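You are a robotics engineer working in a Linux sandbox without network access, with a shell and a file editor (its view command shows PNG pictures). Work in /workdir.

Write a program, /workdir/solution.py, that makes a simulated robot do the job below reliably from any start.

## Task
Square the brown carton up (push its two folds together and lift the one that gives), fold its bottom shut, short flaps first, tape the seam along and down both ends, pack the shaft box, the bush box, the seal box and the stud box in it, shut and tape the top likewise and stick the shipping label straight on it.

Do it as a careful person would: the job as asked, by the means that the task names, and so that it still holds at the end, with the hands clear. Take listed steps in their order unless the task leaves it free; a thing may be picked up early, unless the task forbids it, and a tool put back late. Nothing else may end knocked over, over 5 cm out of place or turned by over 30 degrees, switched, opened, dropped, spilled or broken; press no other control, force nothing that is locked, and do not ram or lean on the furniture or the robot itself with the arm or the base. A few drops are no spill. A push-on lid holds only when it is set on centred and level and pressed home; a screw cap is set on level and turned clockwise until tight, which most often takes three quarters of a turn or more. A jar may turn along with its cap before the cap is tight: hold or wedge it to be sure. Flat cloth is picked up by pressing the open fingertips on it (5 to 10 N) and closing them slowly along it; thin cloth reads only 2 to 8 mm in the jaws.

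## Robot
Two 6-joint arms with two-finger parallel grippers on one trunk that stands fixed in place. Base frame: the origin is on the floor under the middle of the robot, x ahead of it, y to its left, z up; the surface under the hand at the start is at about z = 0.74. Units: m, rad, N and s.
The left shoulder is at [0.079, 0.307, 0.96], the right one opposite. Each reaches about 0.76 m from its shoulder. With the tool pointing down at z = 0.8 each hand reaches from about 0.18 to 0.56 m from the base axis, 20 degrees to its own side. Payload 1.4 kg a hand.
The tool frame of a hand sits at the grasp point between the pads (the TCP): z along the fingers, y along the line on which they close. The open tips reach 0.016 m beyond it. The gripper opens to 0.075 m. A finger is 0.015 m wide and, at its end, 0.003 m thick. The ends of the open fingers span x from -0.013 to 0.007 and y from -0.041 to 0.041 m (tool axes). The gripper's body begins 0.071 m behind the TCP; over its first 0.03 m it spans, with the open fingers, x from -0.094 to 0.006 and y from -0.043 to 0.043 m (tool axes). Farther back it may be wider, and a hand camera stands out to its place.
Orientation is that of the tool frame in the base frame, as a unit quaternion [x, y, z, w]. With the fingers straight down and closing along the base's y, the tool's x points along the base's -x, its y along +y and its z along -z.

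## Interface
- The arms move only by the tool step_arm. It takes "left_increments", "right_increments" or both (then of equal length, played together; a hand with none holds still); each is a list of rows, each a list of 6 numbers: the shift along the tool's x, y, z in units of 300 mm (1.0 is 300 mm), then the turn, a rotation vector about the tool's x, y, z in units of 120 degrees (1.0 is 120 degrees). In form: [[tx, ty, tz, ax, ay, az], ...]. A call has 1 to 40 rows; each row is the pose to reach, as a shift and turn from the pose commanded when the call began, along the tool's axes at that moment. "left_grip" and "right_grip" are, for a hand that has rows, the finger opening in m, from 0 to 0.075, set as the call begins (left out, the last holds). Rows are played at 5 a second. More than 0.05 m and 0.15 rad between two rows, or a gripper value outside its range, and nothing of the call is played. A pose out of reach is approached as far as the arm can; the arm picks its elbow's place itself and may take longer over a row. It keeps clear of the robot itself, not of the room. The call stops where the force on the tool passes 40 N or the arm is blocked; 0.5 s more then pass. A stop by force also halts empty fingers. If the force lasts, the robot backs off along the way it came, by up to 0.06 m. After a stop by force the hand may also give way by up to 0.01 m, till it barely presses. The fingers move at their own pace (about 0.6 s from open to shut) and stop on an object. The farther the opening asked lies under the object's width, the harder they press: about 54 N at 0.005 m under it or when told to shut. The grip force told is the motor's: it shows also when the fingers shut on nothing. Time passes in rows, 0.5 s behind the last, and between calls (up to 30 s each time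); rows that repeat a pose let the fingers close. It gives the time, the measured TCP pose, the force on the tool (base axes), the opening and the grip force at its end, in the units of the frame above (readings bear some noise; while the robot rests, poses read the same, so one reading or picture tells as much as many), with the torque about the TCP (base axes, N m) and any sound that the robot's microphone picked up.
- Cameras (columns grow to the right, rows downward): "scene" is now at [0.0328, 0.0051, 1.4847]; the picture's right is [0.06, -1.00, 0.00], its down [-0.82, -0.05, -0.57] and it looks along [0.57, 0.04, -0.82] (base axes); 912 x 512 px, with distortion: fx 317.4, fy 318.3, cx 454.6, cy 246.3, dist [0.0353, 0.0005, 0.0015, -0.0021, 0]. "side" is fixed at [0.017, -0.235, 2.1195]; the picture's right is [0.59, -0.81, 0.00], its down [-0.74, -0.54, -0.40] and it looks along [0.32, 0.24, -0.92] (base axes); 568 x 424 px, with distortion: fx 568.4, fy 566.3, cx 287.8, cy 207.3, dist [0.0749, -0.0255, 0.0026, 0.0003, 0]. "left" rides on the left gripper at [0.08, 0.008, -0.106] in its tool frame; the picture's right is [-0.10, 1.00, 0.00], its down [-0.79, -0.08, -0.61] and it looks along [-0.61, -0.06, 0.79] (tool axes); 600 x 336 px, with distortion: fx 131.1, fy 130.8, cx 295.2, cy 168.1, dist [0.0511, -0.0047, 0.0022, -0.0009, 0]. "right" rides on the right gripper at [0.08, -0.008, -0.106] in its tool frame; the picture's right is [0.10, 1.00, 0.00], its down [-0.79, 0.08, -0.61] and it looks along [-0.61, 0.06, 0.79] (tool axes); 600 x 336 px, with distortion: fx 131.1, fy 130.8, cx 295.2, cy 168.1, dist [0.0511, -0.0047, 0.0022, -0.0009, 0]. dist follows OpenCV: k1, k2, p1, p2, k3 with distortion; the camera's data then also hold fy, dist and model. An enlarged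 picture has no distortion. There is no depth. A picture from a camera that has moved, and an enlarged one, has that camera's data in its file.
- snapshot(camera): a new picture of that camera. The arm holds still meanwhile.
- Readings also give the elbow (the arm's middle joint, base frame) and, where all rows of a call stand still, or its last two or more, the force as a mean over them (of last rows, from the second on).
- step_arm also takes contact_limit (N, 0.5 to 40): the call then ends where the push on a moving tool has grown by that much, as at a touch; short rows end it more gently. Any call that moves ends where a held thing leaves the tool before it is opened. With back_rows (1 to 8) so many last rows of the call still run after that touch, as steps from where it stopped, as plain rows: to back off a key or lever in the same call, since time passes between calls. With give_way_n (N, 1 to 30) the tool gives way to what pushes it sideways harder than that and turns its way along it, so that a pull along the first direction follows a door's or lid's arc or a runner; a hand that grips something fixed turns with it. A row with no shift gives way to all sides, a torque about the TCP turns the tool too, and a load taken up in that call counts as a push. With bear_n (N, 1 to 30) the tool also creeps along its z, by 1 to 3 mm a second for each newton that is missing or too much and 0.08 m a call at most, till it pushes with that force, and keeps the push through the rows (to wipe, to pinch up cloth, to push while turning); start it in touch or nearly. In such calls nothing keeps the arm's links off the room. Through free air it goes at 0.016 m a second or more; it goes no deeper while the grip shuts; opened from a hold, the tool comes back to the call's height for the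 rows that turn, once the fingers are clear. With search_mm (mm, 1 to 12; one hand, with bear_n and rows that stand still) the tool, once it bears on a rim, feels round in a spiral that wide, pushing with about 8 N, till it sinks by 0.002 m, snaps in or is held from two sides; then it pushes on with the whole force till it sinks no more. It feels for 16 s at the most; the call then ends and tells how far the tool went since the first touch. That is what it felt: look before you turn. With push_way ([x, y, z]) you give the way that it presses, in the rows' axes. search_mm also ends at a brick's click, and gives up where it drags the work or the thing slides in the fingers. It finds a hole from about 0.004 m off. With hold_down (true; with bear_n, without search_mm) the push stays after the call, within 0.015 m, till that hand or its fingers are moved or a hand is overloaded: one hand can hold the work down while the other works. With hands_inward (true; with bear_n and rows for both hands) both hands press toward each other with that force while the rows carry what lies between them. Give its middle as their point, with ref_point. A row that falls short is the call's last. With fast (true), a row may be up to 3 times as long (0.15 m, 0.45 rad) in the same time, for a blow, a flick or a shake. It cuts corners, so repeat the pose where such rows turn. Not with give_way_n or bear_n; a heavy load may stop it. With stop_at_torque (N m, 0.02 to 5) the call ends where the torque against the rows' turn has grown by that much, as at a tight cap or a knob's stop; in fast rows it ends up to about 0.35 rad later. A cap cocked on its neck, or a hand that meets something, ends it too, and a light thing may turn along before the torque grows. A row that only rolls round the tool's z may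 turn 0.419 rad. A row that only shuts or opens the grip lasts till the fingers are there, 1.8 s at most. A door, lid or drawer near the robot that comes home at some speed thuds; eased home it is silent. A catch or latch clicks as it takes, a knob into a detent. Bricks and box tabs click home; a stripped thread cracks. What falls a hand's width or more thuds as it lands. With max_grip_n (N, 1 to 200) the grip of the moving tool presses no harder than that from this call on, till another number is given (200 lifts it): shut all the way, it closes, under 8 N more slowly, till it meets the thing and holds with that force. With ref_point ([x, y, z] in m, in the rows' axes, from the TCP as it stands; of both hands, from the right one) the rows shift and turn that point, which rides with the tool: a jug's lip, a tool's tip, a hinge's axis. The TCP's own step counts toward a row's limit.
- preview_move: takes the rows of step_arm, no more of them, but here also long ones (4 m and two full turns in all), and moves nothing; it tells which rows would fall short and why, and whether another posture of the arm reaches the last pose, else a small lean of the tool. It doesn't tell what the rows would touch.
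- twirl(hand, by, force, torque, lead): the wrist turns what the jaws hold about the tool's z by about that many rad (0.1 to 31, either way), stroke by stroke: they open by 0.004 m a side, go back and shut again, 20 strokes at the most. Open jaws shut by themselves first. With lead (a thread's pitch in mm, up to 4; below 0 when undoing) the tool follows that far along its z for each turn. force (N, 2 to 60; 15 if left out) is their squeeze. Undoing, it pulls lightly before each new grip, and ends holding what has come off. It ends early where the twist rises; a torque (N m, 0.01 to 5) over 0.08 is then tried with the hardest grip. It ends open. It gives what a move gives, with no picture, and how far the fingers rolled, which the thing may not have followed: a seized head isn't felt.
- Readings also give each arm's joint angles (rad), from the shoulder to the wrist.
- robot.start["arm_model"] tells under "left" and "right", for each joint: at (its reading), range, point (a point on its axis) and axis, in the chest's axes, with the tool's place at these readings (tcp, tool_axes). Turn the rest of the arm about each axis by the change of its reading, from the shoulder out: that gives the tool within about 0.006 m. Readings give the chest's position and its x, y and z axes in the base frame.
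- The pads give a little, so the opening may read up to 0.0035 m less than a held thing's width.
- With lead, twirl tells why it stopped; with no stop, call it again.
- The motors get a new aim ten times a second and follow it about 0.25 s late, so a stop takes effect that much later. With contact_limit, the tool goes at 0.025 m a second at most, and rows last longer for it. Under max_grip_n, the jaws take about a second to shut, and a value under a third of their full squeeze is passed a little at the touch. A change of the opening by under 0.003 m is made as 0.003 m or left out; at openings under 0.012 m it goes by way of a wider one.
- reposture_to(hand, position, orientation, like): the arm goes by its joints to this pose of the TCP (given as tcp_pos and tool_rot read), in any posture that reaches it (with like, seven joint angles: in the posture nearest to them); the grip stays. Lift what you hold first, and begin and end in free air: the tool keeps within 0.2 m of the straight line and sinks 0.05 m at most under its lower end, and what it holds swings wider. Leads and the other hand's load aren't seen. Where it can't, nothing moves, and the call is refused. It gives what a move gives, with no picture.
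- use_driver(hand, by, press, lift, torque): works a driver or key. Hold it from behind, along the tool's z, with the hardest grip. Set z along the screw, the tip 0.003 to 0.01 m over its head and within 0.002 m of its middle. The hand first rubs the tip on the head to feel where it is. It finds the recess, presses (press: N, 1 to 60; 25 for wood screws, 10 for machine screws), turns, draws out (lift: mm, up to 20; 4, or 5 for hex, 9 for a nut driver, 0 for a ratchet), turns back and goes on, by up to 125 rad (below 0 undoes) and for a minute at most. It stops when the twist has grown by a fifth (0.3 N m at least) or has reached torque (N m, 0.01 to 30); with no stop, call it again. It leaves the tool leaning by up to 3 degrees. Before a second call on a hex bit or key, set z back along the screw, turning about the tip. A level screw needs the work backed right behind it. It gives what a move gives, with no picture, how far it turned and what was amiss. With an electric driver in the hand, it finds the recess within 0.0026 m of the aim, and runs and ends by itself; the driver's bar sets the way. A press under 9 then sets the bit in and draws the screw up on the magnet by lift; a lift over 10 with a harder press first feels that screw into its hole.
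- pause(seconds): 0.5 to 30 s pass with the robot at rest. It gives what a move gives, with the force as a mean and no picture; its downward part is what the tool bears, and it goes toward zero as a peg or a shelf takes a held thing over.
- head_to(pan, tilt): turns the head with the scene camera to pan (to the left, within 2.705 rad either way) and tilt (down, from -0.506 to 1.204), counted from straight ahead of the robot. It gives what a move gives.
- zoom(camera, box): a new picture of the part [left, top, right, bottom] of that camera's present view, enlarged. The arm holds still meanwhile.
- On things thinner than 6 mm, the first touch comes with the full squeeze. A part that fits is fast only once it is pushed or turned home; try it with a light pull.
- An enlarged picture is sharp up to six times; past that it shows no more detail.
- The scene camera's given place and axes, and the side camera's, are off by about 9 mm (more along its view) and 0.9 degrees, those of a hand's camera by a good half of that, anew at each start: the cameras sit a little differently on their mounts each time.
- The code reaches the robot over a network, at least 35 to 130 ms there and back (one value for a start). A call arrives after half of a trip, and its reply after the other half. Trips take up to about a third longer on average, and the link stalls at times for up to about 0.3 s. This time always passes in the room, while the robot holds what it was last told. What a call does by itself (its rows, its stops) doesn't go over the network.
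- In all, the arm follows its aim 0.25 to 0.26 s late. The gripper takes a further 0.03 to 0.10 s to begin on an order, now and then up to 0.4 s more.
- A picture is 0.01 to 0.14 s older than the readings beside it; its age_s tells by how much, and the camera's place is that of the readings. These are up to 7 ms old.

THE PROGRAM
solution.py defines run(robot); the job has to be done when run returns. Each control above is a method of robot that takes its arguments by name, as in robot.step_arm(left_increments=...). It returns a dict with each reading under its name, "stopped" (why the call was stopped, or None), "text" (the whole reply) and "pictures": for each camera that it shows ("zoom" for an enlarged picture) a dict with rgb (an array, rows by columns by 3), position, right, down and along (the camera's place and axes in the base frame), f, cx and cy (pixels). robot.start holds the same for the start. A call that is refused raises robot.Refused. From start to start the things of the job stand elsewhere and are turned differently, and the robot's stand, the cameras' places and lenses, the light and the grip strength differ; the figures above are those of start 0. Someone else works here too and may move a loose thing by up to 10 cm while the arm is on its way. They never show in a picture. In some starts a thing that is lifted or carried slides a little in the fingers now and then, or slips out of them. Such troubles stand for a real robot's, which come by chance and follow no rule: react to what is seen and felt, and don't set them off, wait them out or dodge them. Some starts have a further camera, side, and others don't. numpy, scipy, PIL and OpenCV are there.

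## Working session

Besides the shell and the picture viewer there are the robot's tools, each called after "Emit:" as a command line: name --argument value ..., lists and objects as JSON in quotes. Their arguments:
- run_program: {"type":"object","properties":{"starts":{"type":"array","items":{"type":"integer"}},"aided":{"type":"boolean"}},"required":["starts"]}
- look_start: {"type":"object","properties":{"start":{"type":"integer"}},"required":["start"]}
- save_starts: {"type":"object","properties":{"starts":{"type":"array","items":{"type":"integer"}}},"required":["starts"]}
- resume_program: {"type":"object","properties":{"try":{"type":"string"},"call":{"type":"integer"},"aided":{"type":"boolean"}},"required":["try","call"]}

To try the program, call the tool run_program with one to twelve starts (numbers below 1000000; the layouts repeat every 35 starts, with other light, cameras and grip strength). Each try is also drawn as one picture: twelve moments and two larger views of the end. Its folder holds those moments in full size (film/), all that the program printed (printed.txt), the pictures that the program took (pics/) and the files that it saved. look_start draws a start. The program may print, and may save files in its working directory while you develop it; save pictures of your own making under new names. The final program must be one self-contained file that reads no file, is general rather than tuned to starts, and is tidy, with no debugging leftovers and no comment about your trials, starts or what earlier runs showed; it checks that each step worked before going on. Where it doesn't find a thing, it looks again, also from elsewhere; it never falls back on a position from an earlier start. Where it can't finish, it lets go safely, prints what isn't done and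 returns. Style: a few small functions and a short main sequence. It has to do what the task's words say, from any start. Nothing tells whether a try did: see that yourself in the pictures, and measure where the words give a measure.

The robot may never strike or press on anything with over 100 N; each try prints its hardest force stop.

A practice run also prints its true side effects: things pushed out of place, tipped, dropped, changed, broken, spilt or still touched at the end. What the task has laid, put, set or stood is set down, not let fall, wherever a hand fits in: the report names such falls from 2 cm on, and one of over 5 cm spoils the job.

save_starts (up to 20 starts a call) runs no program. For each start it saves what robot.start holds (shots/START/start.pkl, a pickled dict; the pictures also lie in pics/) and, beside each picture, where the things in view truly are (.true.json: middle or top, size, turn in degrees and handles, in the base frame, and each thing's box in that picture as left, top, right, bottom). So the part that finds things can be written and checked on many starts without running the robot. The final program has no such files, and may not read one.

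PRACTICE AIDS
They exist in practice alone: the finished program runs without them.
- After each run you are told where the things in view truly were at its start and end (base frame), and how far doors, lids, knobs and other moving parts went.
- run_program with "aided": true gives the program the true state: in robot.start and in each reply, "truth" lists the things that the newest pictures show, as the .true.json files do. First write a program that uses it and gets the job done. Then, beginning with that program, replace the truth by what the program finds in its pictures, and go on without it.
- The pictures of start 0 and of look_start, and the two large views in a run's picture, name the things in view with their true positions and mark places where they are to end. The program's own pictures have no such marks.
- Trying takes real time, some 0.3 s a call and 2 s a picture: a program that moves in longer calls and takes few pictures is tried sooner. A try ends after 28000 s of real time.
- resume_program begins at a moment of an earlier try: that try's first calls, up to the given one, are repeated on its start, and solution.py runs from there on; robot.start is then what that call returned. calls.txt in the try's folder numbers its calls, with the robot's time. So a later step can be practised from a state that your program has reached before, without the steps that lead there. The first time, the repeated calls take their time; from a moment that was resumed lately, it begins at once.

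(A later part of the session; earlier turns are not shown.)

```bash
cd /workdir; sed -n 1,480p src/e_job.py
```

```text
# ---------------------------------------------------------------- picking and placing

ABOVE = 0.055 * Z


def pick(rig, hand, name, grasp, width, force):
    """Takes a thing by this grasp (a pose in its frame) and lifts it a little; False if the jaws missed it."""
    T = rig.places[name] @ grasp
    rig.travel(hand, moved(T, ABOVE), min(0.075, width + 0.03))
    rig.track({hand: [moved(T, 0.04 * Z), T]}, cap=3)
    rig.grip(hand, 0, force)
    rig.shift(**{hand: 0.035 * Z})
    if abs(rig.opening(hand) - width) > 0.007:
        rig.move({hand: T})
        rig.grip(hand, 0.075)
        rig.shift(**{hand: ABOVE})
        return False
    rig.load[hand] = balls_of(name, np.linalg.inv(grasp))
    del rig.blocks[name]
    return True


def release(rig, hand, name, place, spread=0.03):
    rig.grip(hand, min(0.075, rig.opening(hand) + spread))
    rig.load[hand] = NOTHING
    note(rig, name, place)


def set_down(rig, hand, name, grasp, place):
    T = place @ grasp
    rig.travel(hand, moved(T, 0.04 * Z), step=0.03)
    rig.track({hand: moved(T, 0.015 * Z)}, tries=2)
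    rig.move({hand: [moved(rig.told[hand], -0.015 * Z), moved(T, -0.002 * Z)]}, 0.008)
    release(rig, hand, name, place)
    rig.shift(**{hand: ABOVE + 0.01 * Z})


def on_table(rig, points):
    """How far the outermost of these points lies inside the table's edges."""
    return -clearance(np.c_[points[:, :2], np.full((len(points), 2), [-1, 0])][:, None], [rig.table]).max()


def spots(xs, ys, yaws, z=TABLE):
    return [flat(x, y, yaw, z) for x in xs for y in ys for yaw in yaws]


def drag(rig, start, goal, height, reach):
    """Slides the carton with a fingertip of each hand pressed on its top; reach gives their places along it."""
    path = [between(start, goal, s) for s in np.linspace(0, 1, 9)]
    touches, others = {}, [None] * 3
    for hand, along in zip(HANDS, reach):
        def balls(poses):
            return arm_balls(hand, np.array([joints(hand, T) for T in poses[::4]]), hand_balls(0))

        def room(poses):
            apart = min(clearance(mine[None], [], theirs)[0] for mine, theirs in zip(balls(poses), others))
            return min(0.02, apart - 0.01, rig.rate(hand, [moved(T, up * Z) for T in poses[::4] for up in (0.01, 0.04)], ('carton',)))

        touches[hand] = best([[tip(put(T, [0, along, height]), aim(-azimuth * SIGN[hand], lean)) for T in path]
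                              for lean in (25, 10, 40, 55) for azimuth in (45, 20, 70, 0)], room, -0.005)
        others = balls(touches[hand])
    for hand, poses in touches.items():
        rig.travel(hand, moved(poses[0], 0.04 * Z), 0)
    rig.track({hand: moved(poses[0], 0.012 * Z) for hand, poses in touches.items()}, cap=3)
    rig.move({hand: poses[0] for hand, poses in touches.items()}, 0.01)
    way = {hand: unit(tip_of(poses[-1]) - tip_of(poses[0]) + 1e-6 * Z) for hand, poses in touches.items()}
    rig.move({hand: [pushing(hand, poses[0], -4 * Z)] + [pushing(hand, T, 2 * way[hand] - 4 * Z) for T in poses]
              for hand, poses in touches.items()}, 0.01)
    rig.shift(left=0.05 * Z, right=0.05 * Z)


# ---------------------------------------------------------------- the gun

TAPING_GRASP = pose(HANDLE, aim(180))


def plain_grasp(lean):
    return pose(HANDLE, aim(0, lean))


def gun_room(rig, place, grasps):
    """Room to spare for the gun at this place, and for the hand at these grasps."""
    balls = balls_of('gun', moved(place, 0.012 * Z))
    room = clearance(balls[None], rig.obstacles(('gun', 'table')))[0]
    return min(room, on_table(rig, balls[6:]), *(rig.rate('right', moved(place @ G, up * Z), ('gun',), 0.05) + 0.3 * (up - 0.01) for G in grasps for up in (0.01, 0.05)))


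def take_gun(rig, grasp):
    for _ in range(3):
        find_gun(rig)
        if pick(rig, 'right', 'gun', grasp, 0.022, 200):
            return
        rig.retire('right')
    raise Trouble('the tape gun could not be taken')


def turning_place(rig, C, height, lean):
    """The room at the place on the carton where the gun can lie so that the hand can take it either way round, and that place."""
    def room(T):
        poses = [moved(T @ G, up * Z) for G in (plain_grasp(lean), TAPING_GRASP) for up in (0.02, 0.055)]
        spare = 0.1 * margin('right', poses)
        return spare if spare < 0 else min(clearance(balls_of('gun', T)[None], rig.obstacles(('gun', 'carton', 'table')))[0], rig.rate('right', poses, ('gun', 'carton'), 0.05))

    xs, ys = ((-0.06, -0.03, 0), np.arange(-0.24, 0.04, 0.03)) if height < 0.05 else ((-0.03, 0), (-0.06, -0.03, 0, 0.03))
    places = [pose(put(C, [x, y, height]), turn(Z, yaw)) @ pose([-0.03, 0, 0]) for x in xs for y in ys for yaw in range(-100, -20, 10)]
    return max(((room(T), T) for T in places), key=lambda pair: pair[0])


def park_gun(rig):
    """Lays the gun, held for taping, as far to the right as there is room."""
    places = spots(np.arange(0.25, 0.6, 0.03), np.arange(-0.63, -0.1, 0.03), range(75, 300, 15))
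    places = sorted((T for T in places if margin('right', T @ TAPING_GRASP) > 0.12), key=lambda T: balls_of('gun', T)[:, 1].max())
    place = next((T for T in places if gun_room(rig, T, [TAPING_GRASP]) > 0.012), None)
    if place is None:
        raise Trouble('there is no room for the tape gun')
    set_down(rig, 'right', 'gun', TAPING_GRASP, place)


def home_lean(rig, ignore=()):
    return best((0, 15, 30), lambda lean: min(0.015, rig.rate('right', [moved(rig.places['gun home'] @ plain_grasp(lean), up * Z) for up in (0, 0.065)], ('gun', 'table') + ignore)))


def ready_gun(rig):
    """Turns the gun round, since the wrist can tape with it only when it holds it back to front."""
    lean = home_lean(rig)
    place = turning_place(rig, rig.places['carton'], 0.012, lean)[1]
    take_gun(rig, plain_grasp(lean))
    set_down(rig, 'right', 'gun', plain_grasp(lean), place)
    take_gun(rig, TAPING_GRASP)
    park_gun(rig)


def return_gun(rig):
    """Slides the finished carton to where the label can be put on, and turns the gun round on it again."""
    park_gun(rig)
    lean, home = home_lean(rig, ('carton',)), balls_of('gun', rig.places['gun home'])[None]
    goals = [C for C in spots((0.44, 0.48), (0.05, 0.09, 0.13), (25, 0, 90))
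             if standing_room(rig, C, 0.1) > 0.01 and clearance(home, [block(C, *SHAPES['top shut'][0])])[0] > 0.03]
    goals = [C for yaw in (25, 0, 90) for C in goals if abs(yaw_of(C) - yaw) < 1 and turning_place(rig, C, CREASE['top'] + 0.003, lean)[0] > 0.008]
    goal = best([next(C for C in goals if round(yaw_of(C)) == yaw) for yaw in {round(yaw_of(C)) for C in goals}], lambda C: 200 - label_plan(rig, label_places(C))[0])
    slide_shut(rig, 'top', goal, lambda C, tries: gap(C, goal)[0] < 0.02 and gap(C, goal)[1] < 0.15)
    rig.retire('left')
    take_gun(rig, TAPING_GRASP)
    set_down(rig, 'right', 'gun', TAPING_GRASP, turning_place(rig, rig.places['carton'], CREASE['top'] + 0.003, lean)[1])
    take_gun(rig, plain_grasp(lean))
    set_down(rig, 'right', 'gun', plain_grasp(lean), rig.places['gun home'])


# ---------------------------------------------------------------- squaring and turning

def at_fold(C, hand, point, lean=45):
    return C @ tip(point, turn(X, -lean * SIGN[hand]) @ aim(0))


def fold_at(angle):
    """The right fold of the carton as it is opened."""
    return np.array([0, -0.12, 0.004]) + 0.168 * turn(X, -angle) @ -Y


def clamp(C, hand, centre, pitch, out=0.0):
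    """Fingertips against an end wall."""
    R = turn(Y, pitch) @ axes(turn(X, -78 * SIGN[hand]) @ -Z, Z)
    return C @ tip(centre + (0.12 + out) * SIGN[hand] * Y - 0.005 * R[:, 0], R)


# For each quarter turn: the tilts (0 is bottom up), how far the bottom reaches, the grip point and the jaws' opening.
TURNS = {1: ((-90, 0), DEPTH + FLAP, np.array([0, 0, 0.02]), 0.05),
         2: ((0, -90), DEPTH + 0.004, np.array([0.02, 0, 0]), 0.05),
         3: ((-90, -180), DEPTH + 0.004, np.array([0.02, 0, 0.01]), 0.035)}


def quarter_turn(number, start, goal):
    """Frames, grip points and angles by which the carton is turned."""
    tilts, bottom, grip, _ = TURNS[number]

    def height(tilt):
        up = np.cos(np.radians(tilt))
        return max(-up * bottom, up * (DEPTH + FLAP)) + 0.089 * abs(np.sin(np.radians(tilt)))

    shares = np.r_[0, np.linspace(0, 1, 10), 1]
    lifts = np.r_[0, np.full(10, 0.03), 0]
    turned = shares * (tilts[1] - tilts[0])
    return [(between(start, goal, s), (height(tilts[0] + a) + lift) * Z + turn(Y, a) @ grip, a + 90 * (number > 1))
            for s, a, lift in zip(shares, turned, lifts)]


def turn_plan(rig, number, start, goal, ignore=()):
    """The room that a quarter turn leaves, and each hand's best roll for it."""
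    stages, rolls, spare = quarter_turn(number, start, goal), {}, 1

    def rate(hand, roll):
        poses = [clamp(C, hand, p, a + roll) for C, p, a in stages[4:9:2]]
        poses += [clamp(C, hand, p, a + roll, out) for C, p, a in (stages[0], stages[-1]) for out in (0, 0.02)]
        return rig.rate(hand, poses, ('carton',) + ignore, TURNS[number][3])

    for hand in HANDS[::-1]:
        room, rolls[hand] = max((rate(hand, roll), roll) for roll in (-90, -75, -60, -45))
        spare = min(spare, room)
        if spare < -0.01:
            break
    return spare, rolls


def stations():
    """Places where the carton faces the robot, so that both hands reach it alike."""
    return [flat(x, y, np.degrees(np.arctan2(y, x - 0.06)) + skew)
            for x in (0.39, 0.42, 0.45, 0.48) for y in np.arange(0, 0.21, 0.03) for skew in (-6, -3, 0, 3)]


def outline(C, low, high):
    return put(C, [[x, y, 0] for x in (low[0], high[0]) for y in (low[1], high[1])])


def standing_room(rig, C, half):
    """Room round the carton that reaches so far across, and how safely it stands on the table."""
    rim = np.vstack([rod([x, -0.125, 0.03], [x, 0.125, 0.03], 0, 4) for x in (-half, half)])
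    return min(clearance(np.c_[put(C, rim[:, :3]), rim[:, 3]][None], rig.obstacles(('carton', 'table', *BOXES)))[0],
               on_table(rig, outline(C, [-0.07, -0.125], [0.07, 0.125])) - 0.02)


def rate_station(rig, C):
    room = min(standing_room(rig, C, 0.137), 0.01 + 0.1 * swing_poses(C, C, 'bottom')[0])
    return room if room < 0 else min(room, *(turn_plan(rig, n, C, C, tuple(BOXES))[0] for n in TURNS))


def rate_bench(rig, C):
    """How well the open carton stands for folding its short flaps and for packing."""
    return min(standing_room(rig, C, 0.1), 0.1 * swing_poses(C, C, 'bottom')[0], 0.1 * margin('left', inside(C, 'stud box', -0.036, 0.012, 0.02, 0)),
               rig.rate('left', long_flap(C, 'top', 'left', -1, 0, 0.025, 0.03), ('carton', *BOXES)),
               *(short_flap_skew(rig, C, end, hand)[0] for hand in HANDS for end in CREASE))


def rate_squaring(rig, C, station):
    boxes = tuple(BOXES)
    poses = {'left': [at_fold(C, 'left', [0, 0.14, 0.02]), at_fold(C, 'left', [0, 0.12, 0.03], 62)],
             'right': [at_fold(C, 'right', [0, -0.31, 0.02]), cradle(C, 10, 0.06), cradle(C, 90), cradle(C, 135)]}
    rim = np.vstack([rod([x, -0.29, 0.02], [x, 0.12, 0.02], 0, 9) for x in (-0.137, 0, 0.137)])
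    room = clearance(np.c_[put(C, rim[:, :3]), rim[:, 3]][None], rig.obstacles(boxes + ('carton', 'table')))[0]
    spare = min(room, on_table(rig, outline(C, [-0.05, -0.29], [0.05, 0.14])) - 0.01,
                *(rig.rate(hand, poses[hand], boxes + ('carton', 'table')) for hand in HANDS))
    return spare if spare < -0.003 else min(spare, turn_plan(rig, 1, C, station, boxes)[0])


def choose_places(rig):
    """Where the carton is turned, where its flaps are folded, where it is taped and where it is squared."""
    now = rig.places['carton']
    station = best(stations(), lambda C: min(rate_station(rig, C), 0.01) - 0.02 * gap(C, flat(0.44, 0, 0))[0], -0.005)
    bench = best([station] + spots((0.39, 0.42, 0.45), (0, 0.04, 0.08), (0, 8)), lambda C: min(rate_bench(rig, C), 0.01) - 0.01 * gap(C, station)[0], 0)
    options = spots(np.arange(0.38, 0.49, 0.02), np.arange(0, 0.22, 0.03), range(-1, 24, 6))
    squaring = best(options, lambda C: min(rate_squaring(rig, C, station), 0.01) - 0.01 * gap(C, now)[0], -0.003)
    rig.places.update(station=station, bench=bench, squaring=squaring, **{end + ' taping': taping_place(rig, end, bench) for end in CREASE})


LEFT_FOLD, RUN_UP, JAWS = 0.121 * Y, 0.016 * Y, 0.028


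def squeeze(C, right, fold, force, left_lean=38, lift=1):
    """Commands under which the right hand, at this pose, pushes its fold toward the left fingertip."""
    way = C[:3, :3] @ unit(LEFT_FOLD - fold) * force
    return {'left': pushing('left', at_fold(C, 'left', LEFT_FOLD, left_lean), -way * [0.85, 0.85, 0] - (2 + 0.25 * force) * Z),
            'right': pushing('right', right, way + lift * Z)}


def span(rig):
    return np.linalg.norm(tip_of(rig.at('left')) - tip_of(rig.at('right')))


def nudge(C, jaws, angle, out=0.0):
    """The right hand with its upper fingertip in the middle of the fold; at angle 0 the lower one is on the table."""
    reach = (jaws / 2 + 0.003) * np.sqrt(0.5)
    return at_fold(C, 'right', fold_at(angle) + [0, -0.002 - reach - out, reach - 0.006])


def meet_folds(rig, C, jaws):
    """Stands the left fingertip on the table as a stop and pushes the carton up to it; C is where it then lies."""
    poses = {'left': at_fold(C, 'left', LEFT_FOLD, 38), 'right': nudge(C, jaws, 0, 0.03)}
    for hand, T in poses.items():
        rig.travel(hand, moved(T, 0.035 * Z), jaws * (hand == 'right'))
    rig.track({hand: moved(T, 0.012 * Z) for hand, T in poses.items()}, cap=3)
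    rig.move({hand: [T, pushing(hand, T, -(7 if hand == 'left' else 3) * Z)] for hand, T in poses.items()}, 0.008)
    hover = (rig.at('right')[2, 3] - poses['right'][2, 3] + 0.002) * Z
    rig.track({'right': [moved(nudge(C, jaws, 0, out), hover) for out in (0.03, 0.015)]}, cap=2, step=0.008)
    log('hover', hover[2], rig.at('right')[2, 3] - poses['right'][2, 3] - hover[2], tip_of(rig.at('left'))[2])
    return rig.move(squeeze(C, moved(nudge(C, jaws, 0), hover), fold_at(0), 10, lift=0), 0.006)


def press_folds(rig, C, jaws, stages):
    steps = [squeeze(C, nudge(C, jaws, angle), fold_at(angle), force) for angle, force in stages]
    rig.move({hand: [step[hand] for step in steps] for hand in HANDS}, 0.008)


def crack_open(rig, C, jaws):
    """Pushes the folds together and lifts the right one a little, so that it stays ajar; False if the carton stayed flat."""
    if not meet_folds(rig, C, jaws):
        return False
    before = span(rig)
    for stages in (((2, 24), (2, 24), (5, 24), (5, 24), (9, 22)), ((16, 16), (22, 12), (27, 10))):
        press_folds(rig, C, jaws, stages)
        log('crack', find_shear(rig, C), round(1000 * (span(rig) - before), 1))
        if span(rig) < before - 0.025:
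            return False
    gave = span(rig) < before - 0.005
    for stages in (((33, 8.5), (40, 7.5)), ((28, 6), (20, 4))):
        press_folds(rig, C, jaws, stages)
        log('crack', find_shear(rig, C), round(1000 * (span(rig) - before), 1))
    rig.move({'left': [at_fold(C, 'left', LEFT_FOLD, 38)] * 2, 'right': [nudge(C, jaws, 12, 0.002), nudge(C, jaws, 14, 0.035)]}, 0.01)
    log('cracked', gave, find_shear(rig, C))
    return gave


def cradle(C, angle, out=0.0):
    """The right jaws, open by JAWS, astride the right fold."""
    below = max(angle, 45)
    lower = JAWS * np.sqrt(0.5) / np.sin(np.radians(below)) * turn(X, -below) @ Y
    return at_fold(C, 'right', fold_at(angle) + lower + JAWS / 2 * turn(X, -45) @ Z - out * Y)


def lift_fold(rig, C, angles):
    steps = [squeeze(C, cradle(C, a), fold_at(a), np.interp(a, [10, 16, 22, 30, 45, 90], [18, 15, 12, 9, 6.5, 4.5]),
                     np.interp(a, [10, 30, 75, 105], [38, 45, 45, 62])) for a in angles]
    rig.insist({hand: [step[hand] for step in steps] for hand in HANDS}, 0.009)
    log('lift', angles[-1], find_shear(rig, C), rig.at('right')[:3, 3] - cradle(C, angles[-1])[:3, 3], tip_of(rig.at('left')) - put(C, LEFT_FOLD), round(span(rig), 3))


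def square_up(rig):
    """Opens the carton and bends it past square, so that it springs back to square."""
    for jaws in (0.007, 0.01, 0.004, 0.007):
        C = find_carton(rig, 'flat') @ pose(RUN_UP)
        if not crack_open(rig, C, jaws):
            rig.shift(left=0.05 * Z, right=0.05 * Z)
            continue
        rig.move({'right': [cradle(C, 13, 0.06), cradle(C, 13, 0.06)]}, 0.02, grip={'right': 0.07})
        rig.move({'right': cradle(C, 13)}, 0.012)
        rig.grip('right', JAWS)
        for angles in ((14,), (22,), (30,), (45,)):
            lift_fold(rig, C, angles)
        if find_shear(rig, C) > 25:
            break
        rig.insist({'left': [at_fold(C, 'left', LEFT_FOLD)] * 2, 'right': [cradle(C, 25), cradle(C, 10)]}, 0.01)
        rig.grip('right', 0.07)
        rig.insist({'right': cradle(C, 10, 0.07)}, 0.012)
        rig.shift(left=0.05 * Z, right=0.05 * Z)
    else:
        raise Trouble('the carton would not open')
    for angles in ((60, 75), (90, 105), (120,), (130,)):
        lift_fold(rig, C, angles)
    rig.call('pause', seconds=30)
    rig.insist({'right': [cradle(C, a) for a in (120, 105, 90)] + [backed(cradle(C, 85), 0.04)]}, 0.012)
    rig.insist({'left': at_fold(C, 'left', LEFT_FOLD + [0, 0.03, 0.004], 62)}, 0.012)
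    rig.shift(left=C[:3, :3] @ [0, 0.03, 0.06])
    log('square', find_shear(rig, C))
    if abs(find_shear(rig, C) - 90) > 15:
        raise Trouble('the carton is not square')


def turn_over(rig, number, before, after):
    """Turns the carton by a quarter between both hands and sets it down at the station."""
    start = find_carton(rig, before)
    spare, rolls = turn_plan(rig, number, start, rig.places['station'])
    log('turn', number, spare, rolls)
    if spare < -0.01:
        raise Trouble('the carton stands where it cannot be turned')
    plan = quarter_turn(number, start, rig.places['station'])

    def poses(stages, out=0.0, force=0.0):
        return {hand: [pushing(hand, clamp(C, hand, p, a + rolls[hand], out), -force * SIGN[hand] * C[:3, 1]) for C, p, a in stages] for hand in HANDS}

    for hand, (T,) in poses(plan[:1], 0.02).items():
        rig.travel(hand, T, TURNS[number][3])
    rig.move(poses(plan[:1]), 0.012)
    for stages in (plan[:1] + plan[:2], plan[2:7], plan[7:-1], plan[-1:]):
        rig.move(poses(stages, force=6), 0.011)
        log(' turning', turn_report(rig, stages[-1]))
    rig.move(poses(plan[-1:], 0.003), 0.006)
    rig.move(poses(plan[-1:], 0.035))
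    note(rig, 'carton', rig.places['station'], after)


# ---------------------------------------------------------------- the flaps

def on_flap(C, end, way, angle, R, out, aside, up=0.068):
    """The hand, turned by R, with its fingertip on the outside of the flap that folds this way."""
    crease = CREASE[end] * Z - way * [WIDTH, LENGTH, 0] - 0.0035 * abs(way[1]) * Z
    return C @ tip(crease + aside + turn(np.cross(Z, way), angle) @ (up * Z - out * way), R)


def short_flap(C, end, hand, skew, angle, out=0.002):
    R = aim(-90 * SIGN[hand] + skew, np.interp(angle, [70, 130], [45, 15]))
    return on_flap(C, end, -SIGN[hand] * Y, angle, R, out, 0.025 * (end == 'top' and hand == 'right') * X)


def short_flap_skew(rig, C, end, hand):
    """The room that a hand has at its short flap, and how far it is best turned for it."""
    return max((min(0.012, rig.rate(hand, [short_flap(C, end, hand, skew, *at) for at in ((0, 0.04), (30, 0.06), (70,), (97,), (155,))], ('carton', *BOXES)))
                - 1e-5 * abs(skew), skew) for skew in (0, -12, 12, -24, 24))


def long_flap(C, end, hand, side, angle, out=0.003, along=0.0, azimuth=-125, up=0.068):
    """A fingertip on the outside of the far (side 1) or near (side -1) long flap."""
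    azimuth, leans = (azimuth, [50, 45]) if side > 0 else (0, [65, 50]) if hand == 'right' else (-50, [55, 35])
    return on_flap(C, end, -side * X, angle, aim(azimuth, np.interp(angle, [0, 90], leans)), out, along * Y, up)


def bend(rig, on, spans, cap=12, force=0, brace=None):
    """Bends flaps through their spans of angles; the fingertips wait for the card, so as not to slide down it.

    brace gives the hand that keeps the carton in place meanwhile, its pose and how hard it bears down."""
    angle, last = min(a for a, _ in spans.values()), max(b for _, b in spans.values())
    for _ in range(8 + int(last - angle) // 8):
        goals, ways, push = {}, {}, {}
        for hand, span in spans.items():
            a = np.clip(angle, *span)
            goals[hand], ways[hand] = on(hand, a), unit(tip_of(on(hand, a + 1)) - tip_of(on(hand, a - 1)))
            push[hand] = force * min(1, (a - span[0]) / 28) * ways[hand]
        if brace:
            hand, T, down = brace
            goals[hand], ways[hand] = rig.level(hand, T) if down else T, sum(ways.values()) * [-1, -1, 0]
            push[hand] = sum(push.values()) * [-1, -1, 0] - down * Z
        rig.track(goals, cap, push=push)
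        lag = sum((tip_of(T) - tip_of(rig.at(hand))) @ ways[hand] for hand, T in goals.items()) / len(spans) / 0.0012
        log(' bend', round(angle), round(lag))
        if angle == last and lag < 6:
            return
        angle = min(last, angle + np.clip(20 - lag, 0, 14))


def fold_short_flaps(rig, end):
    """Bends both flaps far in and holds them, since card springs back; over the boxes a long flap traps the right one."""
    deepest = {'left': 155, 'right': 155 if end == 'bottom' else 97}

    def on(hand, *at):
        return short_flap(C, end, hand, skews[hand], *at)

    def let_go(*hands):
        rig.insist({hand: [on(hand, a) for a in np.linspace(deepest[hand], 45, 8)] + [on(hand, 30, 0.06)] for hand in hands}, 0.025)

    def trap(hand, angle, out=0.003):
        return long_flap(C, end, hand, -1, angle, out, 0.03)

    for tries in range(4):
        C = on_bench(rig, end)
        angles = find_flaps(rig, C, end)
        if min(angles[hand] for hand in HANDS) > 76:
            return
        if tries == 3:
            raise Trouble('the short flaps would not stay in')
        skews = {hand: short_flap_skew(rig, C, end, hand)[1] for hand in HANDS}
        first = {hand: np.clip(angles[hand] - 10, -5, 70) for hand in HANDS}
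        for hand in HANDS:
            rig.travel(hand, on(hand, first[hand], 0.04), 0)
        rig.track({hand: on(hand, first[hand], 0.015) for hand in HANDS}, cap=3)
        ahead = max(HANDS, key=first.get)
        if abs(first['left'] - first['right']) > 25:
            first[ahead] = 97
            bend(rig, on, {ahead: (angles[ahead], 97)})
        bend(rig, on, {hand: (first[hand], deepest[hand]) for hand in HANDS})
        rig.call('pause', seconds=30)
        if end == 'top':
            let_go('left')
            rig.travel('left', trap('left', 0, 0.025))
            bend(rig, trap, {'left': (0, 70)}, 8)
            let_go('right')
            rig.move({'left': [trap('left', 45), trap('left', 25, 0.04)]})
        else:
            let_go(*HANDS)


def swing_poses(start, goal, end):
    """The left jaws round the far flap's edge on the way from start to goal, and the margin that the joints keep."""
    options = [[between(start, goal, s) @ pose([WIDTH, along, CREASE[end] + 0.072 + 0.004 * (lean > 70)], aim(-90, lean)) for s in np.linspace(0, 1, 6)]
               for along, lean in ((0.06, 50), (0.06, 62), (0.03, 62), (0.03, 68), (0.02, 75))]
    return max(((min(0.15, margin('left', poses + [moved(poses[k], 0.04 * Z) for k in (0, -1)])), poses) for poses in options), key=lambda pair: pair[0])


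def swing_to(rig, end, goal):
    """Slides and turns the open carton by its far flap."""
    for _ in range(3):
        C = find_carton(rig, end + ' open')
```

```bash
cd /workdir; sed -n 481,991p src/e_job.py
```

```text
        distance, angle = gap(C, goal)
        if distance < 0.015 and angle < 0.08:
            return C
        poses = swing_poses(C, goal, end)[1]
        rig.travel('left', moved(poses[0], 0.04 * Z), 0.07)
        rig.track({'left': [moved(poses[0], 0.025 * Z), poses[0]]}, cap=3)
        rig.grip('left', 0)
        rig.track({'left': poses[1:] + poses[-1:]}, cap=6, step=0.012)
        rig.grip('left', 0.05)
        rig.shift(left=0.045 * Z)
        note(rig, 'carton', goal, end + ' open')
    return find_carton(rig, end + ' open')


def on_bench(rig, end):
    C = find_carton(rig, end + ' open')
    return C if rate_bench(rig, C) > 0.003 or find_flaps(rig, C, end)['left'] > 76 else swing_to(rig, end, rig.places['bench'])


def bend_long_flaps(rig, C, end, angles):
    """Bends one long flap down after the other, and the other hand keeps the carton from sliding away."""
    def on(hand, angle, out=0.003, up=0.068):
        return long_flap(C, end, hand, SIGN[hand], angle, out, azimuth=azimuth, up=up)

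    azimuth = best((-155, -145, -135, -125, -115), lambda a: min(0.012, rig.rate('left', [long_flap(C, end, 'left', 1, *at, azimuth=a) for at in ((0, 0.035), (35, 0.05), (88,))], ('carton',))) - 1e-5 * a, -0.01)
    for hand in HANDS[::-1]:
        rig.travel(hand, on(hand, angles[hand], 0.035), 0.04 * (hand == 'right'))
    order, brace = HANDS[::-1], None
    if angles['right'] < 25:
        order, brace = HANDS, ('right', on('right', angles['right'], 0, 0.04), 0)
        rig.track({'right': on('right', angles['right'], 0.015, 0.04)}, cap=3)
    for hand in order:
        rig.lead[hand] = np.zeros(6)
        rig.track({hand: on(hand, angles[hand], 0.015)}, cap=3)
        bend(rig, on, {hand: (angles[hand] - 5, 88)}, 7, 4.5, brace)
        brace, rig.lead[hand] = (hand, on(hand, 88), 11), np.zeros(6)
        rig.move({hand: pushing(hand, on(hand, 88), -11 * Z)}, 0.012)
    rig.call('pause', seconds=4)
    rig.move({hand: [on(hand, a) for a in (75, 62, 50)] + [on(hand, 35, 0.05)] for hand in HANDS}, 0.02)


def fold_long_flaps(rig, end):
    """Turns the carton to where it is taped, and bends its long flaps until they stay half shut."""
    rig.retire('right')
    for tries in range(4):
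        C = find_carton(rig, end + ' open')
        if find_flaps(rig, C, end)['far'] < 15:
            C = swing_to(rig, end, rig.places[end + ' taping'])
        angles = find_flaps(rig, C, end)
        if min(angles['far'], angles['near']) > 40:
            return note(rig, 'carton', C, end + ' ajar')
        if tries < 3:
            bend_long_flaps(rig, C, end, {'left': angles['far'], 'right': angles['near']})
    raise Trouble('the long flaps would not stay down')


# ---------------------------------------------------------------- taping

def gun_on(C, end, along, up, tilt):
    """The right hand's pose with the roller's middle at this place on the seam's plane."""
    R = turn(X, tilt) @ np.column_stack([-Z, -Y, -X])
    return C @ pose([0, along, CREASE[end] + 0.0035 + up] - R @ ROLLER, R) @ TAPING_GRASP


def press_on(C, end, across, along, azimuth, lean, up=0.0):
    return C @ tip([across, along, CREASE[end] + 0.0035 + up], aim(azimuth, lean))


FIRST_HOLD = (0, 0.07, -90, 50)
STROKE = ((-0.165, -0.06, -3), (-0.162, 0.035, -3), (0, 0.012, -25), (0.12, 0.012, -48), (0.137, -0.065, -48), (0.15, -0.06, -22))


def side_hold(rig, C, end):
    """How the left hand best holds the carton while the gun goes down its left end, and the room it has then."""
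    gun = np.vstack([hand_balls(0.022), balls_of('gun', np.linalg.inv(TAPING_GRASP))])
    right = arm_balls('right', np.array([joints('right', gun_on(C, end, *at)) for at in STROKE[2:]]), gun).reshape(-1, 4)
    holds = [(0.066, along, azimuth - yaw_of(C), lean) for along in (0.04, 0.08) for azimuth in (-100, -85, -70) for lean in (55, 70)]
    holds = [hold for hold in holds if rig.rate('left', [press_on(C, end, *hold, up) for up in (0, 0.05)], ('carton', *BOXES)) > 0.01]
    rooms = [clearance(arm_balls('left', joints('left', press_on(C, end, *hold)), hand_balls(0.03)), [], right)[0] for hold in holds]
    return max(zip(rooms, holds), default=(-1, None))


def taping_place(rig, end, station):
    def score(C):
        ignore = ('carton', 'table', 'gun') + tuple(BOXES)
        hold = press_on(C, end, *FIRST_HOLD)
        spare = min(0.025, standing_room(rig, C, 0.1),
                    rig.rate('right', [gun_on(C, end, *at) for at in STROKE], ignore, 0.022, balls_of('gun', np.linalg.inv(TAPING_GRASP))),
                    0.2 * swing_poses(C, C, end)[0], rig.rate('left', [pushing('left', hold, -14 * Z), moved(hold, 0.085 * Z)], ignore, 0.055),
                    *(rig.rate(hand, [long_flap(C, end, hand, SIGN[hand], *at) for at in ((0, 0.035), (35, 0.05), (88,))], ignore) for hand in HANDS))
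        return spare if spare < 0 else min(spare, side_hold(rig, C, end)[0] - 0.01) + 0.002 * (1 - gap(C, station)[1])

    return best(spots(np.arange(0.42, 0.55, 0.03), np.arange(-0.03, 0.16, 0.03), range(45, 76, 10)), score, 0)


def hold_down(rig, C, end, hold, stages, push):
    """Presses on the top with both left fingers, through stages of height and opening."""
    rig.travel('left', press_on(C, end, *hold, stages[0][0]), stages[0][1])
    for up, opening in stages[1:]:
        rig.track({'left': press_on(C, end, *hold, up)}, cap=12, grip={'left': opening})
    rig.move({'left': pushing('left', press_on(C, end, *hold, 0.003), C[:3, :3] @ push)}, 0.01)
    log('hold', tip_of(rig.at('left'))[2] - C[2, 3] - CREASE[end] - 0.0035, rig.force('left'), flaps(truth(rig)))


class Stroke:
    """The roller's run over the carton; what it touches and what the camera sees tell how far off the readings are."""

    def __init__(self, rig, C, end):
        self.rig, self.C, self.end = rig, C, end
        self.error, self.doubt = np.zeros(3), 0.015 ** 2 * np.eye(3)
        self.sag, self.pull = np.zeros(6), np.zeros(3)

    def seam(self):
        return moved(self.C, (CREASE[self.end] + 0.0035) * Z)

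    def place(self):
        """Where the roller's middle is, across, along and above the seam."""
        return put(np.linalg.inv(self.seam()), put(self.rig.at('right') @ np.linalg.inv(TAPING_GRASP), ROLLER) + self.error)

    def learn(self, ways, point):
        """Takes in that the roller's middle lies level with the point in each of these ways."""
        ways = np.atleast_2d(ways)
        self.doubt += 0.004 ** 2 * np.eye(3)
        gain = self.doubt @ ways.T @ np.linalg.inv(ways @ self.doubt @ ways.T + 0.002 ** 2 * np.eye(len(ways)))
        self.error += gain @ ways @ (point - put(self.seam(), self.place()))
        self.doubt -= gain @ ways @ self.doubt

    def sight(self):
        found = find_roller(self.rig, put(self.seam(), self.place()))
        if found is not None:
            self.learn(*found)

    def roll(self, along, up, tilt, push=(0, 0), tries=1, step=0.01):
        """Runs the roller to this place, pushing along and up with these forces and pulling as the tape asks."""
        free, R = np.r_[0, push] == 0, self.C[:3, :3]
        T = moved(gun_on(self.C, self.end, along, up, tilt), -self.error)
        gun, q = T @ np.linalg.inv(TAPING_GRASP), joints('right', T)
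        J = R.T @ jacobian('right', q, put(gun, ROLLER))
        for _ in range(tries):
            self.pull *= free
            lead = J.T @ (self.pull + np.r_[0, push]) / STIFFNESS + lead_for('right', T, 4.5 * Z, put(gun, [0.03, 0, 0.029]))
            self.rig.insist({'right': tool('right', q + lead + self.sag)}, step)
            miss = free * ([0, along, up] - self.place())
            self.pull = np.clip(self.pull + 0.7 * np.linalg.solve(J / STIFFNESS @ J.T, miss), -9, 9)
            log('roll', (along, up, tilt), push, roller_report(self.rig, self.C, self.end), 'est', (self.place() * 1000).round(), 'pull', self.pull.round(1), self.rig.heard[-12:])
            if np.linalg.norm(miss) < 0.004:
                break
        return T

    def settle(self, *at):
        """Goes to a place in free air and learns how far the arm sags there."""
        T = self.roll(*at, step=0.02)
        self.sag += 0.8 * (joints('right', T) - joints('right', self.rig.at('right')))
        self.pull = np.zeros(3)

    def touch(self, along, up, tilt, push):
        """Bears on the carton and learns where its face is."""
        self.roll(along, up, tilt, push)
        k = 1 if push[0] else 2
        if abs(self.place()[k] - (along, up)[k - 1]) > 0.028:
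            raise Trouble('the roller missed the carton')
        self.learn(self.C[:3, k], put(self.seam(), [0, along, up]))
        self.roll(along, self.place()[2] if k == 1 else up, tilt, push)


def tape(rig, end):
    """Lays one strip up the right end, along the seam and down the left end, and cuts it."""
    take_gun(rig, TAPING_GRASP)
    C = find_carton(rig, end + ' ajar')
    hold_down(rig, C, end, FIRST_HOLD, ((0.085, 0.075), (0.048, 0.075), (0.036, 0.062), (0.025, 0.053), (0.014, 0.048), (0.005, 0.042)), [0, -3, -14])
    C = find_carton(rig, end + ' shut')
    rig.travel('right', gun_on(C, end, -0.15, 0.05, -3), step=0.035)
    stroke, rig.heard, wall = Stroke(rig, C, end), '', 0.1365
    stroke.settle(-0.16, 0.03, -3)
    stroke.sight()
    stroke.roll(-0.163, -0.064, -3, tries=2, step=0.02)
    stroke.touch(-wall, -0.064, -3, (7, 0))
    for up in (-0.035, -0.005):
        stroke.roll(-wall, up, -3, (7, 0))
    stroke.roll(-wall, 0.028, -3, tries=3)
    stroke.sight()
    stroke.roll(-0.109, 0.028, -3, tries=4)
    stroke.touch(-0.109, 0.0125, -3, (0, -7))
    stroke.sight()
    for along, tilt in ((-0.08, -6), (-0.05, -10), (-0.02, -15)):
        stroke.roll(along, 0.0125, tilt, (0, -7))
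    rig.shift(left=0.05 * Z)
    hold_down(rig, C, end, side_hold(rig, C, end)[1], ((0.04, 0.03), (0.01, 0.03)), -12 * Z)
    stroke.C = find_carton(rig, end + ' shut')
    for along, tilt in ((0.02, -28), (0.05, -40), (0.08, -48)):
        stroke.sight()
        stroke.roll(along, 0.0125, tilt, (0, -7))
    stroke.touch(0.09, 0.0125, -48, (0, -7))
    stroke.sight()
    stroke.roll(0.113, 0.0125, -48, (0, -7), tries=2)
    stroke.roll(0.152, 0.018, -48, tries=3)
    stroke.roll(0.15, -0.013, -48, tries=3)
    stroke.touch(wall, -0.013, -48, (-7, 0))
    for up in (-0.04, -0.064):
        stroke.roll(wall, up, -48, (-7, 0), tries=2)
    stroke.roll(wall, -0.064, -20, (-5, 0))
    stroke.pull = np.zeros(3)
    stroke.roll(0.165, -0.055, -25, step=0.015)
    stroke.roll(0.17, 0.04, -35, step=0.02)
    rig.shift(left=0.05 * Z)
    rig.retire('left')
    log('taped', rig.heard.count('rip'), rig.heard.count('snap'), flaps(truth(rig)), tape_shot(rig, C, end))
    find_carton(rig, end + ' shut')


def slide_shut(rig, end, goal, serves):
    """Slides the taped carton toward the goal until its place serves."""
    for tries in range(4):
        C = find_carton(rig, end + ' shut')
        if serves(C, tries):
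            return
        drag(rig, C, goal, CREASE[end] + 0.003, (0.08, -0.08))
    raise Trouble('the carton could not be slid into place')


def upend(rig):
    """Brings the carton, taped at the bottom, back to the station and stands it upright."""
    park_gun(rig)
    goal = rig.places['station']
    slide_shut(rig, 'bottom', goal, lambda C, tries: turn_plan(rig, 2, C, goal)[0] > 0.002 - 0.002 * tries)
    turn_over(rig, 2, 'bottom shut', 'lying')
    turn_over(rig, 3, 'lying', 'top open')


# ---------------------------------------------------------------- the boxes

def box_grasp(name, azimuth, lean, along=0.0):
    return pose([along, 0, max(0.021, BOXES[name][2] - 0.016)], aim(azimuth, lean))


def work_space(rig):
    """The blocks that the carton will sweep and the balls of the left hand, as far as they come near the table."""
    F, S, A, B, T = (rig.places[name] for name in ('carton', 'squaring', 'station', 'bench', 'bottom taping'))
    blocks = [block(between(F, S, s), [-0.145, -0.3, 0], [0.145, 0.135, 0.2]) for s in (0, 0.5, 1)]
    blocks += [block(between(C, T, s), [-0.115, -0.15, 0], [0.115, 0.15, 0.2]) for s in (0, 0.5, 1) for C in (A, B)]
    blocks += [block(S, [-0.145, 0, 0], [0.145, 0.19, 0.2]), block(A, [-0.16, -0.15, 0], [0.16, 0.15, 0.2]),
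               block(B, [0, -0.3, 0], [0.45, 0.17, 0.2])]
    poses = [at_fold(S, 'left', LEFT_FOLD + out * Y, lean) for out in (0, 0.03) for lean in (45, 62)]
    for number, start in ((1, S), (2, A), (3, A)):
        roll = turn_plan(rig, number, start, A, tuple(BOXES))[1].get('left', -60)
        poses += [clamp(C, 'left', p, a + roll, 0.01) for C, p, a in quarter_turn(number, start, A)]
    balls = arm_balls('left', np.array([joints('left', T) for T in poses]), hand_balls(0.04)).reshape(-1, 4) + [0, 0, 0, 0.015]
    return blocks, balls[balls[:, 2] - balls[:, 3] < TABLE + 0.05]


def stands_clear(name, place, space):
    return clearance(balls_of(name, place)[None], *space)[0]


def box_grasps(rig, name, place, leans=(0, 15, -15, 30, 45), along=0.0, least=0.003):
    """Those of the grasps with these leans that the arm can make at this place of the box, the best first."""
    grasps = [pose(R=turn(Z, flip)) @ box_grasp(name, 0, lean, along) for lean in leans for flip in (0, 180)]
    opening = min(0.075, BOXES[name][1] + 0.03)
    rated = [(rig.rate('left', [moved(place @ G, up * Z) for up in (0.005, 0.065)], (name,), opening), G) for G in grasps]
    return [G for spare, G in sorted(rated, key=lambda pair: -min(pair[0], 0.008)) if spare > least]


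def packing_grasps(rig, name, place, least=0.003):
    return box_grasps(rig, name, place, PACKING[name][2:3], PACKING[name][3], least)


def is_free(rig, name, place, room):
    balls = balls_of(name, moved(place, 0.005 * Z))
    return on_table(rig, balls) > min(0.02, on_table(rig, balls_of(name, rig.places[name]))) and clearance(balls[None], rig.obstacles((name, 'table')))[0] > room


def carry_box(rig, name, space):
    """Takes a box to the nearest free place outside the space, lying so that it can be packed from there."""
    B = rig.places[name]
    grasps = box_grasps(rig, name, B)
    places = spots(np.arange(0.2, 0.56, 0.025), np.arange(0.25, 0.74, 0.025), (0, -30, 30, -60, -90))
    for place in sorted(places, key=lambda T: gap(T, B)[0]) if grasps else ():
        if stands_clear(name, place, space) > 0.006 and is_free(rig, name, place, 0.025) and packing_grasps(rig, name, place, 0.007):
            for G in grasps:
                P = place @ pose(R=turn(Z, 180 * (G[0, 0] > 0)))
                if rig.rate('left', [moved(P @ G, up * Z) for up in (0.005, 0.065)], (name,), 0.075) > 0.004:
                    if pick(rig, 'left', name, G, BOXES[name][1], 15):
                        set_down(rig, 'left', name, G, P)
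                    return True
    return False


def slide_box(rig, name, place, T):
    """Slides a box to the place with the fingertips, whose pose is T, on its top."""
    end = place @ np.linalg.inv(rig.places[name]) @ T
    rig.travel('left', moved(T, 0.03 * Z), 0.022)
    rig.track({'left': moved(T, 0.012 * Z)}, cap=3, tries=2)
    rig.lead['left'] = np.zeros(6)
    rig.move({'left': [T, pushing('left', T, -6 * Z)]}, 0.01)
    log('slide', (tip_of(end) - tip_of(T)), tip_of(T), T[:3, 2])
    for share in (0.2, 0.45, 0.7, 1, 1):
        rig.track({'left': rig.level('left', between(T, end, share))}, cap=5, step=0.012, push={'left': 2 * unit(tip_of(end) - tip_of(T)) - 6 * Z})
    rig.shift(left=0.05 * Z)


def pull_box(rig, name, space):
    """Slides a box that the jaws cannot take to where they can, or else out of the space."""
    B = rig.places[name]
    away = unit((B[:3, 3] - shoulder('left')) * [1, 1, 0])
    azimuth = np.degrees(np.arctan2(away[1], away[0]))
    top = put(B, BOXES[name][2] * Z) + 0.008 * away
    touches = [tip(top, aim(azimuth + skew, lean)) for skew in (0, -25, 25) for lean in (*range(20, 71, 5), 0, -20, -35)]
    T = best(touches, lambda T: min(0.01, rig.rate('left', [moved(T, up * Z) for up in (0.005, 0.03)], (name,), 0.022)), -1)
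    places = [pose(B[:3, 3] - distance * turn(Z, way) @ away, turn(Z, twist) @ B[:3, :3])
              for distance in (0.04, 0.07, 0.1, 0.14) for twist in (0, -25, 25) for way in (0, -25, 25, -50, 50, -75, 75, -100, 100, -140, 140, 180)]
    places = [P for P in places if rig.rate('left', moved(T, 0.01 * Z), (name,), 0.022) > 0 and all(is_free(rig, name, between(B, P, s), 0.012 * s - 0.004) for s in (0.3, 0.6, 1))
              and rig.rate('left', moved(P @ np.linalg.inv(B) @ T, 0.01 * Z), (name,), 0.022) > 0.004]
    for serves in (lambda P: stands_clear(name, P, space) > 0.01 and packing_grasps(rig, name, P, 0.008),
                   lambda P: box_grasps(rig, name, P, least=0.008),
                   lambda P: stands_clear(name, P, space) > 0.015 > stands_clear(name, B, space)):
        place = next(filter(serves, places), None)
        if place is not None:
            slide_box(rig, name, place, T)
            return True
    return False


def shift_box(rig, name, space):
    """Moves a box out of the space and within reach, or else a neighbour that hinders this."""
    if carry_box(rig, name, space) or pull_box(rig, name, space):
        return
    B = rig.places[name]
    around = space[0] + [block(flat(*B[:2, 3], 0), [-0.19, -0.1, 0], [0.1, 0.1, 0.1])], space[1]
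    neighbours = [other for other in BOXES if other != name and other in rig.blocks and stands_clear(other, rig.places[other], (around[0][-1:], None)) < 0]
    if not any(way(rig, other, around) for way in (carry_box, pull_box) for other in neighbours):
        raise Trouble(f'the {name} cannot be moved')


def clear_boxes(rig, zone, space):
    """Moves the boxes that stand in the zone to outside the space."""
    for _ in range(9):
        in_the_way = [name for name in BOXES if stands_clear(name, find_box(rig, name), zone) < -0.004]
        if not in_the_way:
            return
        shift_box(rig, min(in_the_way, key=lambda name: (not box_grasps(rig, name, rig.places[name]), rig.places[name][0, 3])), space)
    raise Trouble('the boxes could not be moved out of the way')


def clear_table(rig):
    """Slides the flat carton to where it can be squared, and moves the boxes out of the way."""
    choose_places(rig)
    goal = rig.places['squaring'] @ pose(-RUN_UP)
    least = min(0.004, rate_squaring(rig, rig.places['squaring'], rig.places['station']) - 0.001)
    for tries in range(4):
        C, space = find_carton(rig, 'flat'), work_space(rig)
        if gap(C, goal)[0] < 0.025 and rate_squaring(rig, C @ pose(RUN_UP), rig.places['station']) > least - 0.003 * tries:
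            return clear_boxes(rig, space, space)
        clear_boxes(rig, (space[0][:3], None), space)
        drag(rig, C, goal, 0.01, (0.04, -0.2))
        rig.retire('right')
    raise Trouble('the flat carton could not be slid into place')


# For each box: its place across and along the carton, the hand's lean and where along the box it grips.
PACKING = {'shaft box': (0.035, -0.062, 32, -0.004), 'bush box': (-0.036, -0.074, 32, -0.012),
           'seal box': (0.035, 0.022, -8, 0.006), 'stud box': (-0.036, 0.012, -5, 0.014)}


def take_box(rig, name):
    for _ in range(6):
        grasps = packing_grasps(rig, name, find_box(rig, name))
        if not grasps:
            shift_box(rig, name, ([block(rig.places['carton'], [-0.11, -0.3, 0], [0.11, 0.16, 0.2])], None))
        elif pick(rig, 'left', name, grasps[0], BOXES[name][1], 15):
            return
    raise Trouble(f'the {name} could not be taken')


def inside(C, name, x, y, z, side, pitch=0):
    """The left hand that holds a box at this place in the carton, tilted across and along it."""
    return C @ pose([x, y, z], turn(Y, -side) @ turn(X, -pitch) @ turn(Z, -90)) @ box_grasp(name, 0, *PACKING[name][2:])


def pack(rig, name):
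    """Lowers the box into the carton, tilted as far as the arm's reach asks for."""
    across, along, lean, _ = PACKING[name]
    rig.retire('right')
    C = on_bench(rig, 'top')
    take_box(rig, name)
    above, pitch = (along + 0.01, 0) if lean > 0 else (along - 0.01, 20)

    def tilted(x, y, z, pitch=0):
        return best([inside(C, name, x, y, z, side, pitch) for side in (0, 8, 15, 22)], lambda T: min(0.2, margin('left', T)), -0.1)

    way = [tilted(0, above, 0.215, pitch), tilted(0, above, 0.14, pitch / 2), tilted(across / 3, above, 0.075), tilted(across, above, 0.045)]
    rig.travel('left', way[0], step=0.03)
    rig.track({'left': way + [tilted(across, along, 0.018)]}, cap=6)
    rig.move({'left': moved(rig.told['left'], -0.013 * Z)}, 0.006)
    release(rig, 'left', name, C @ flat(across, along, -90, 0.007), 0.012)
    del rig.blocks[name]
    rig.insist({'left': [tilted(across, along, 0.05)] + way[2::-1]}, 0.025)
    find_packed(rig, C, name)


# ---------------------------------------------------------------- the label

def label_grasp(pitch, skew, roll, along=-0.042, up=0.0):
    """The jaws above and below the label's free end, in the label's frame."""
    return tip([along, 0, up], turn(Y, pitch) @ turn(Z, skew) @ aim(0, 90, roll))


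def under_label(pitch, skew, roll):
    """The open jaws with the lower fingertip under the label's free end."""
    p = np.radians(pitch)
    return label_grasp(pitch, skew, roll, -0.042 + 0.02 * np.sin(p), 0.02 * np.cos(p) - 0.015 * np.tan(p) - 0.006)


def label_places(C):
    return [C @ flat(side * 0.045, 0, way, CREASE['top'] + 0.0035) for side in (-1, 1) for way in (90, -90)]


def label_plan(rig, places):
    """Cost, pitch, skew and roll for taking the label, and its place, the pitch and the left hand's aim for sticking it."""
    plans = [(999,)]
    for skew in range(-45, 46, 15):
        for roll in (90, -90):
            def reaches(pitch):
                T = rig.places['label'] @ under_label(pitch, skew, roll)
                return rig.rate('right', [T, backed(T, 0.035), moved(T, 0.06 * Z)], ('feeder',), 0.04) > 0.005

            pitch = next(filter(reaches, range(10, 56, 5)), None)
            for P in places if pitch else ():
                for slope in (30, 40):
                    T = P @ label_grasp(slope, skew, roll, up=0.008)
                    if rig.rate('right', [T, moved(T, 0.07 * Z), moved(T, -0.04 * P[:3, 0])], ('carton',), 0.01) > 0.008:
                        right = arm_balls('right', joints('right', T), hand_balls(0))[0]
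                        for R in (aim(azimuth, lean) for azimuth in (-40, -70, -10) for lean in (25, 45)):
                            presses = [tip(put(P, [x, 0, 0.02]), R) for x in (0.045, 0.01, -0.045)]
                            balls = arm_balls('left', np.array([joints('left', press) for press in presses[:2]]), hand_balls(0))
                            if rig.rate('left', presses, ('carton',)) > 0.008 and clearance(balls, [], right).min() > 0.015:
                                plans.append((max(pitch, 20) + 0.2 * abs(skew) + 0.3 * slope, pitch, skew, roll, P, slope, R))
                                break
    plans.sort(key=lambda plan: plan[0])
    return next(plan for plan in plans if len(plan) == 1 or rig.allows('right', backed(rig.places['label'] @ under_label(*plan[1:4]), 0.04)))


def take_label(rig, pitch, skew, roll):
    F = find_label(rig)
    T = F @ under_label(pitch, skew, roll)
    feeder = rig.blocks['feeder']
    rig.blocks['feeder'] = [block(F, [-0.03, -0.06, -0.075], [0.085, 0.06, 0])]
    rig.travel('right', backed(T, 0.04), 0.04)
    rig.track({'right': [backed(T, 0.03), T]}, cap=3, step=0.008)
    p = np.radians(pitch)
    T = moved(rig.told['right'], 0.015 * np.tan(p) * Z)
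    rig.move({'right': T}, 0.008)
    rig.move({'right': moved(T, -0.02 * np.sin(p) * F[:3, 0])}, 0.005, grip={'right': 0}, wait=5, max_grip_n=30)
    rig.move({'right': moved(rig.told['right'], 0.1 * Z)}, 0.012)
    rig.blocks['feeder'] = feeder


def press_label(rig, P, R, places):
    """Presses the label on with the left fingertip, spot by spot; the fingertip stays on the last."""
    rows = []
    for x in places:
        T = tip(put(P, [x, 0, 0]), R)
        rows += [moved(T, 0.015 * Z), T, pushing('left', T, -6 * Z), pushing('left', T, -6.1 * Z), T, moved(T, 0.015 * Z)]
    rig.move({'left': rows[:-2]}, 0.012)


def stick_label(rig, places=None):
    cost, pitch, skew, roll, P, slope, R = label_plan(rig, places or label_places(find_carton(rig, 'top shut')))
    log('label plan', cost, pitch, skew, roll, P[:3, 3], yaw_of(P), slope)
    take_label(rig, pitch, skew, roll)
    aimed = P
    rig.load['right'] = np.array([[0, 0, 0.04, 0.035]])
    rig.travel('right', P @ label_grasp(slope, skew, roll, up=0.09), step=0.025)
    rig.load['right'] = NOTHING
    for _ in range(4):
        rig.track({'right': [aimed @ label_grasp(slope, skew, roll, up=up) for up in (0.05, 0.012)]}, cap=3, step=0.01)
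        lies = find_held_label(rig, P)
        log('label lies', lies[:2, 3] - P[:2, 3], wrap(yaw_of(lies) - yaw_of(P)))
        if gap(lies, P)[0] < 0.005 and gap(lies, P)[1] < 0.025:
            break
        aimed = P @ np.linalg.inv(lies) @ aimed
        rig.move({'right': moved(rig.told['right'], 0.04 * Z)})
    rig.travel('left', tip(put(P, [0.045, 0, 0.03]), R), 0)
    press_label(rig, lies, R, (0.045, 0.025, 0.008))
    rig.grip('right', 0.012)
    rig.move({'right': [moved(rig.told['right'], 0.004 * Z - 0.04 * P[:3, 0]), moved(rig.told['right'], 0.05 * Z - 0.06 * P[:3, 0])]}, 0.008)
    rig.retire('right')
    rig.shift(left=0.015 * Z)
    press_label(rig, lies, R, (-0.012, -0.03, -0.047))
    rig.shift(left=0.05 * Z)
    rig.retire('left')
    lies = find_held_label(rig, P)
    log('label ends', lies[:2, 3] - P[:2, 3], wrap(yaw_of(lies) - yaw_of(P)))


STEPS = (
    ('looking over the table', survey),
    ('readying the tape gun', ready_gun),
    ('clearing the table', clear_table),
    ('squaring the carton', square_up),
    ('turning it bottom up', lambda rig: turn_over(rig, 1, 'lying', 'bottom open')),
    ('folding the short bottom flaps', lambda rig: fold_short_flaps(rig, 'bottom')),
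    ('folding the long bottom flaps', lambda rig: fold_long_flaps(rig, 'bottom')),
    ('taping the bottom', lambda rig: tape(rig, 'bottom')),
    ('turning it upright', upend),
    *((f'packing the {name}', lambda rig, name=name: pack(rig, name)) for name in BOXES),
    ('folding the short top flaps', lambda rig: fold_short_flaps(rig, 'top')),
    ('folding the long top flaps', lambda rig: fold_long_flaps(rig, 'top')),
    ('taping the top', lambda rig: tape(rig, 'top')),
    ('putting the tape gun back', return_gun),
    ('sticking the label on', stick_label),
)
```

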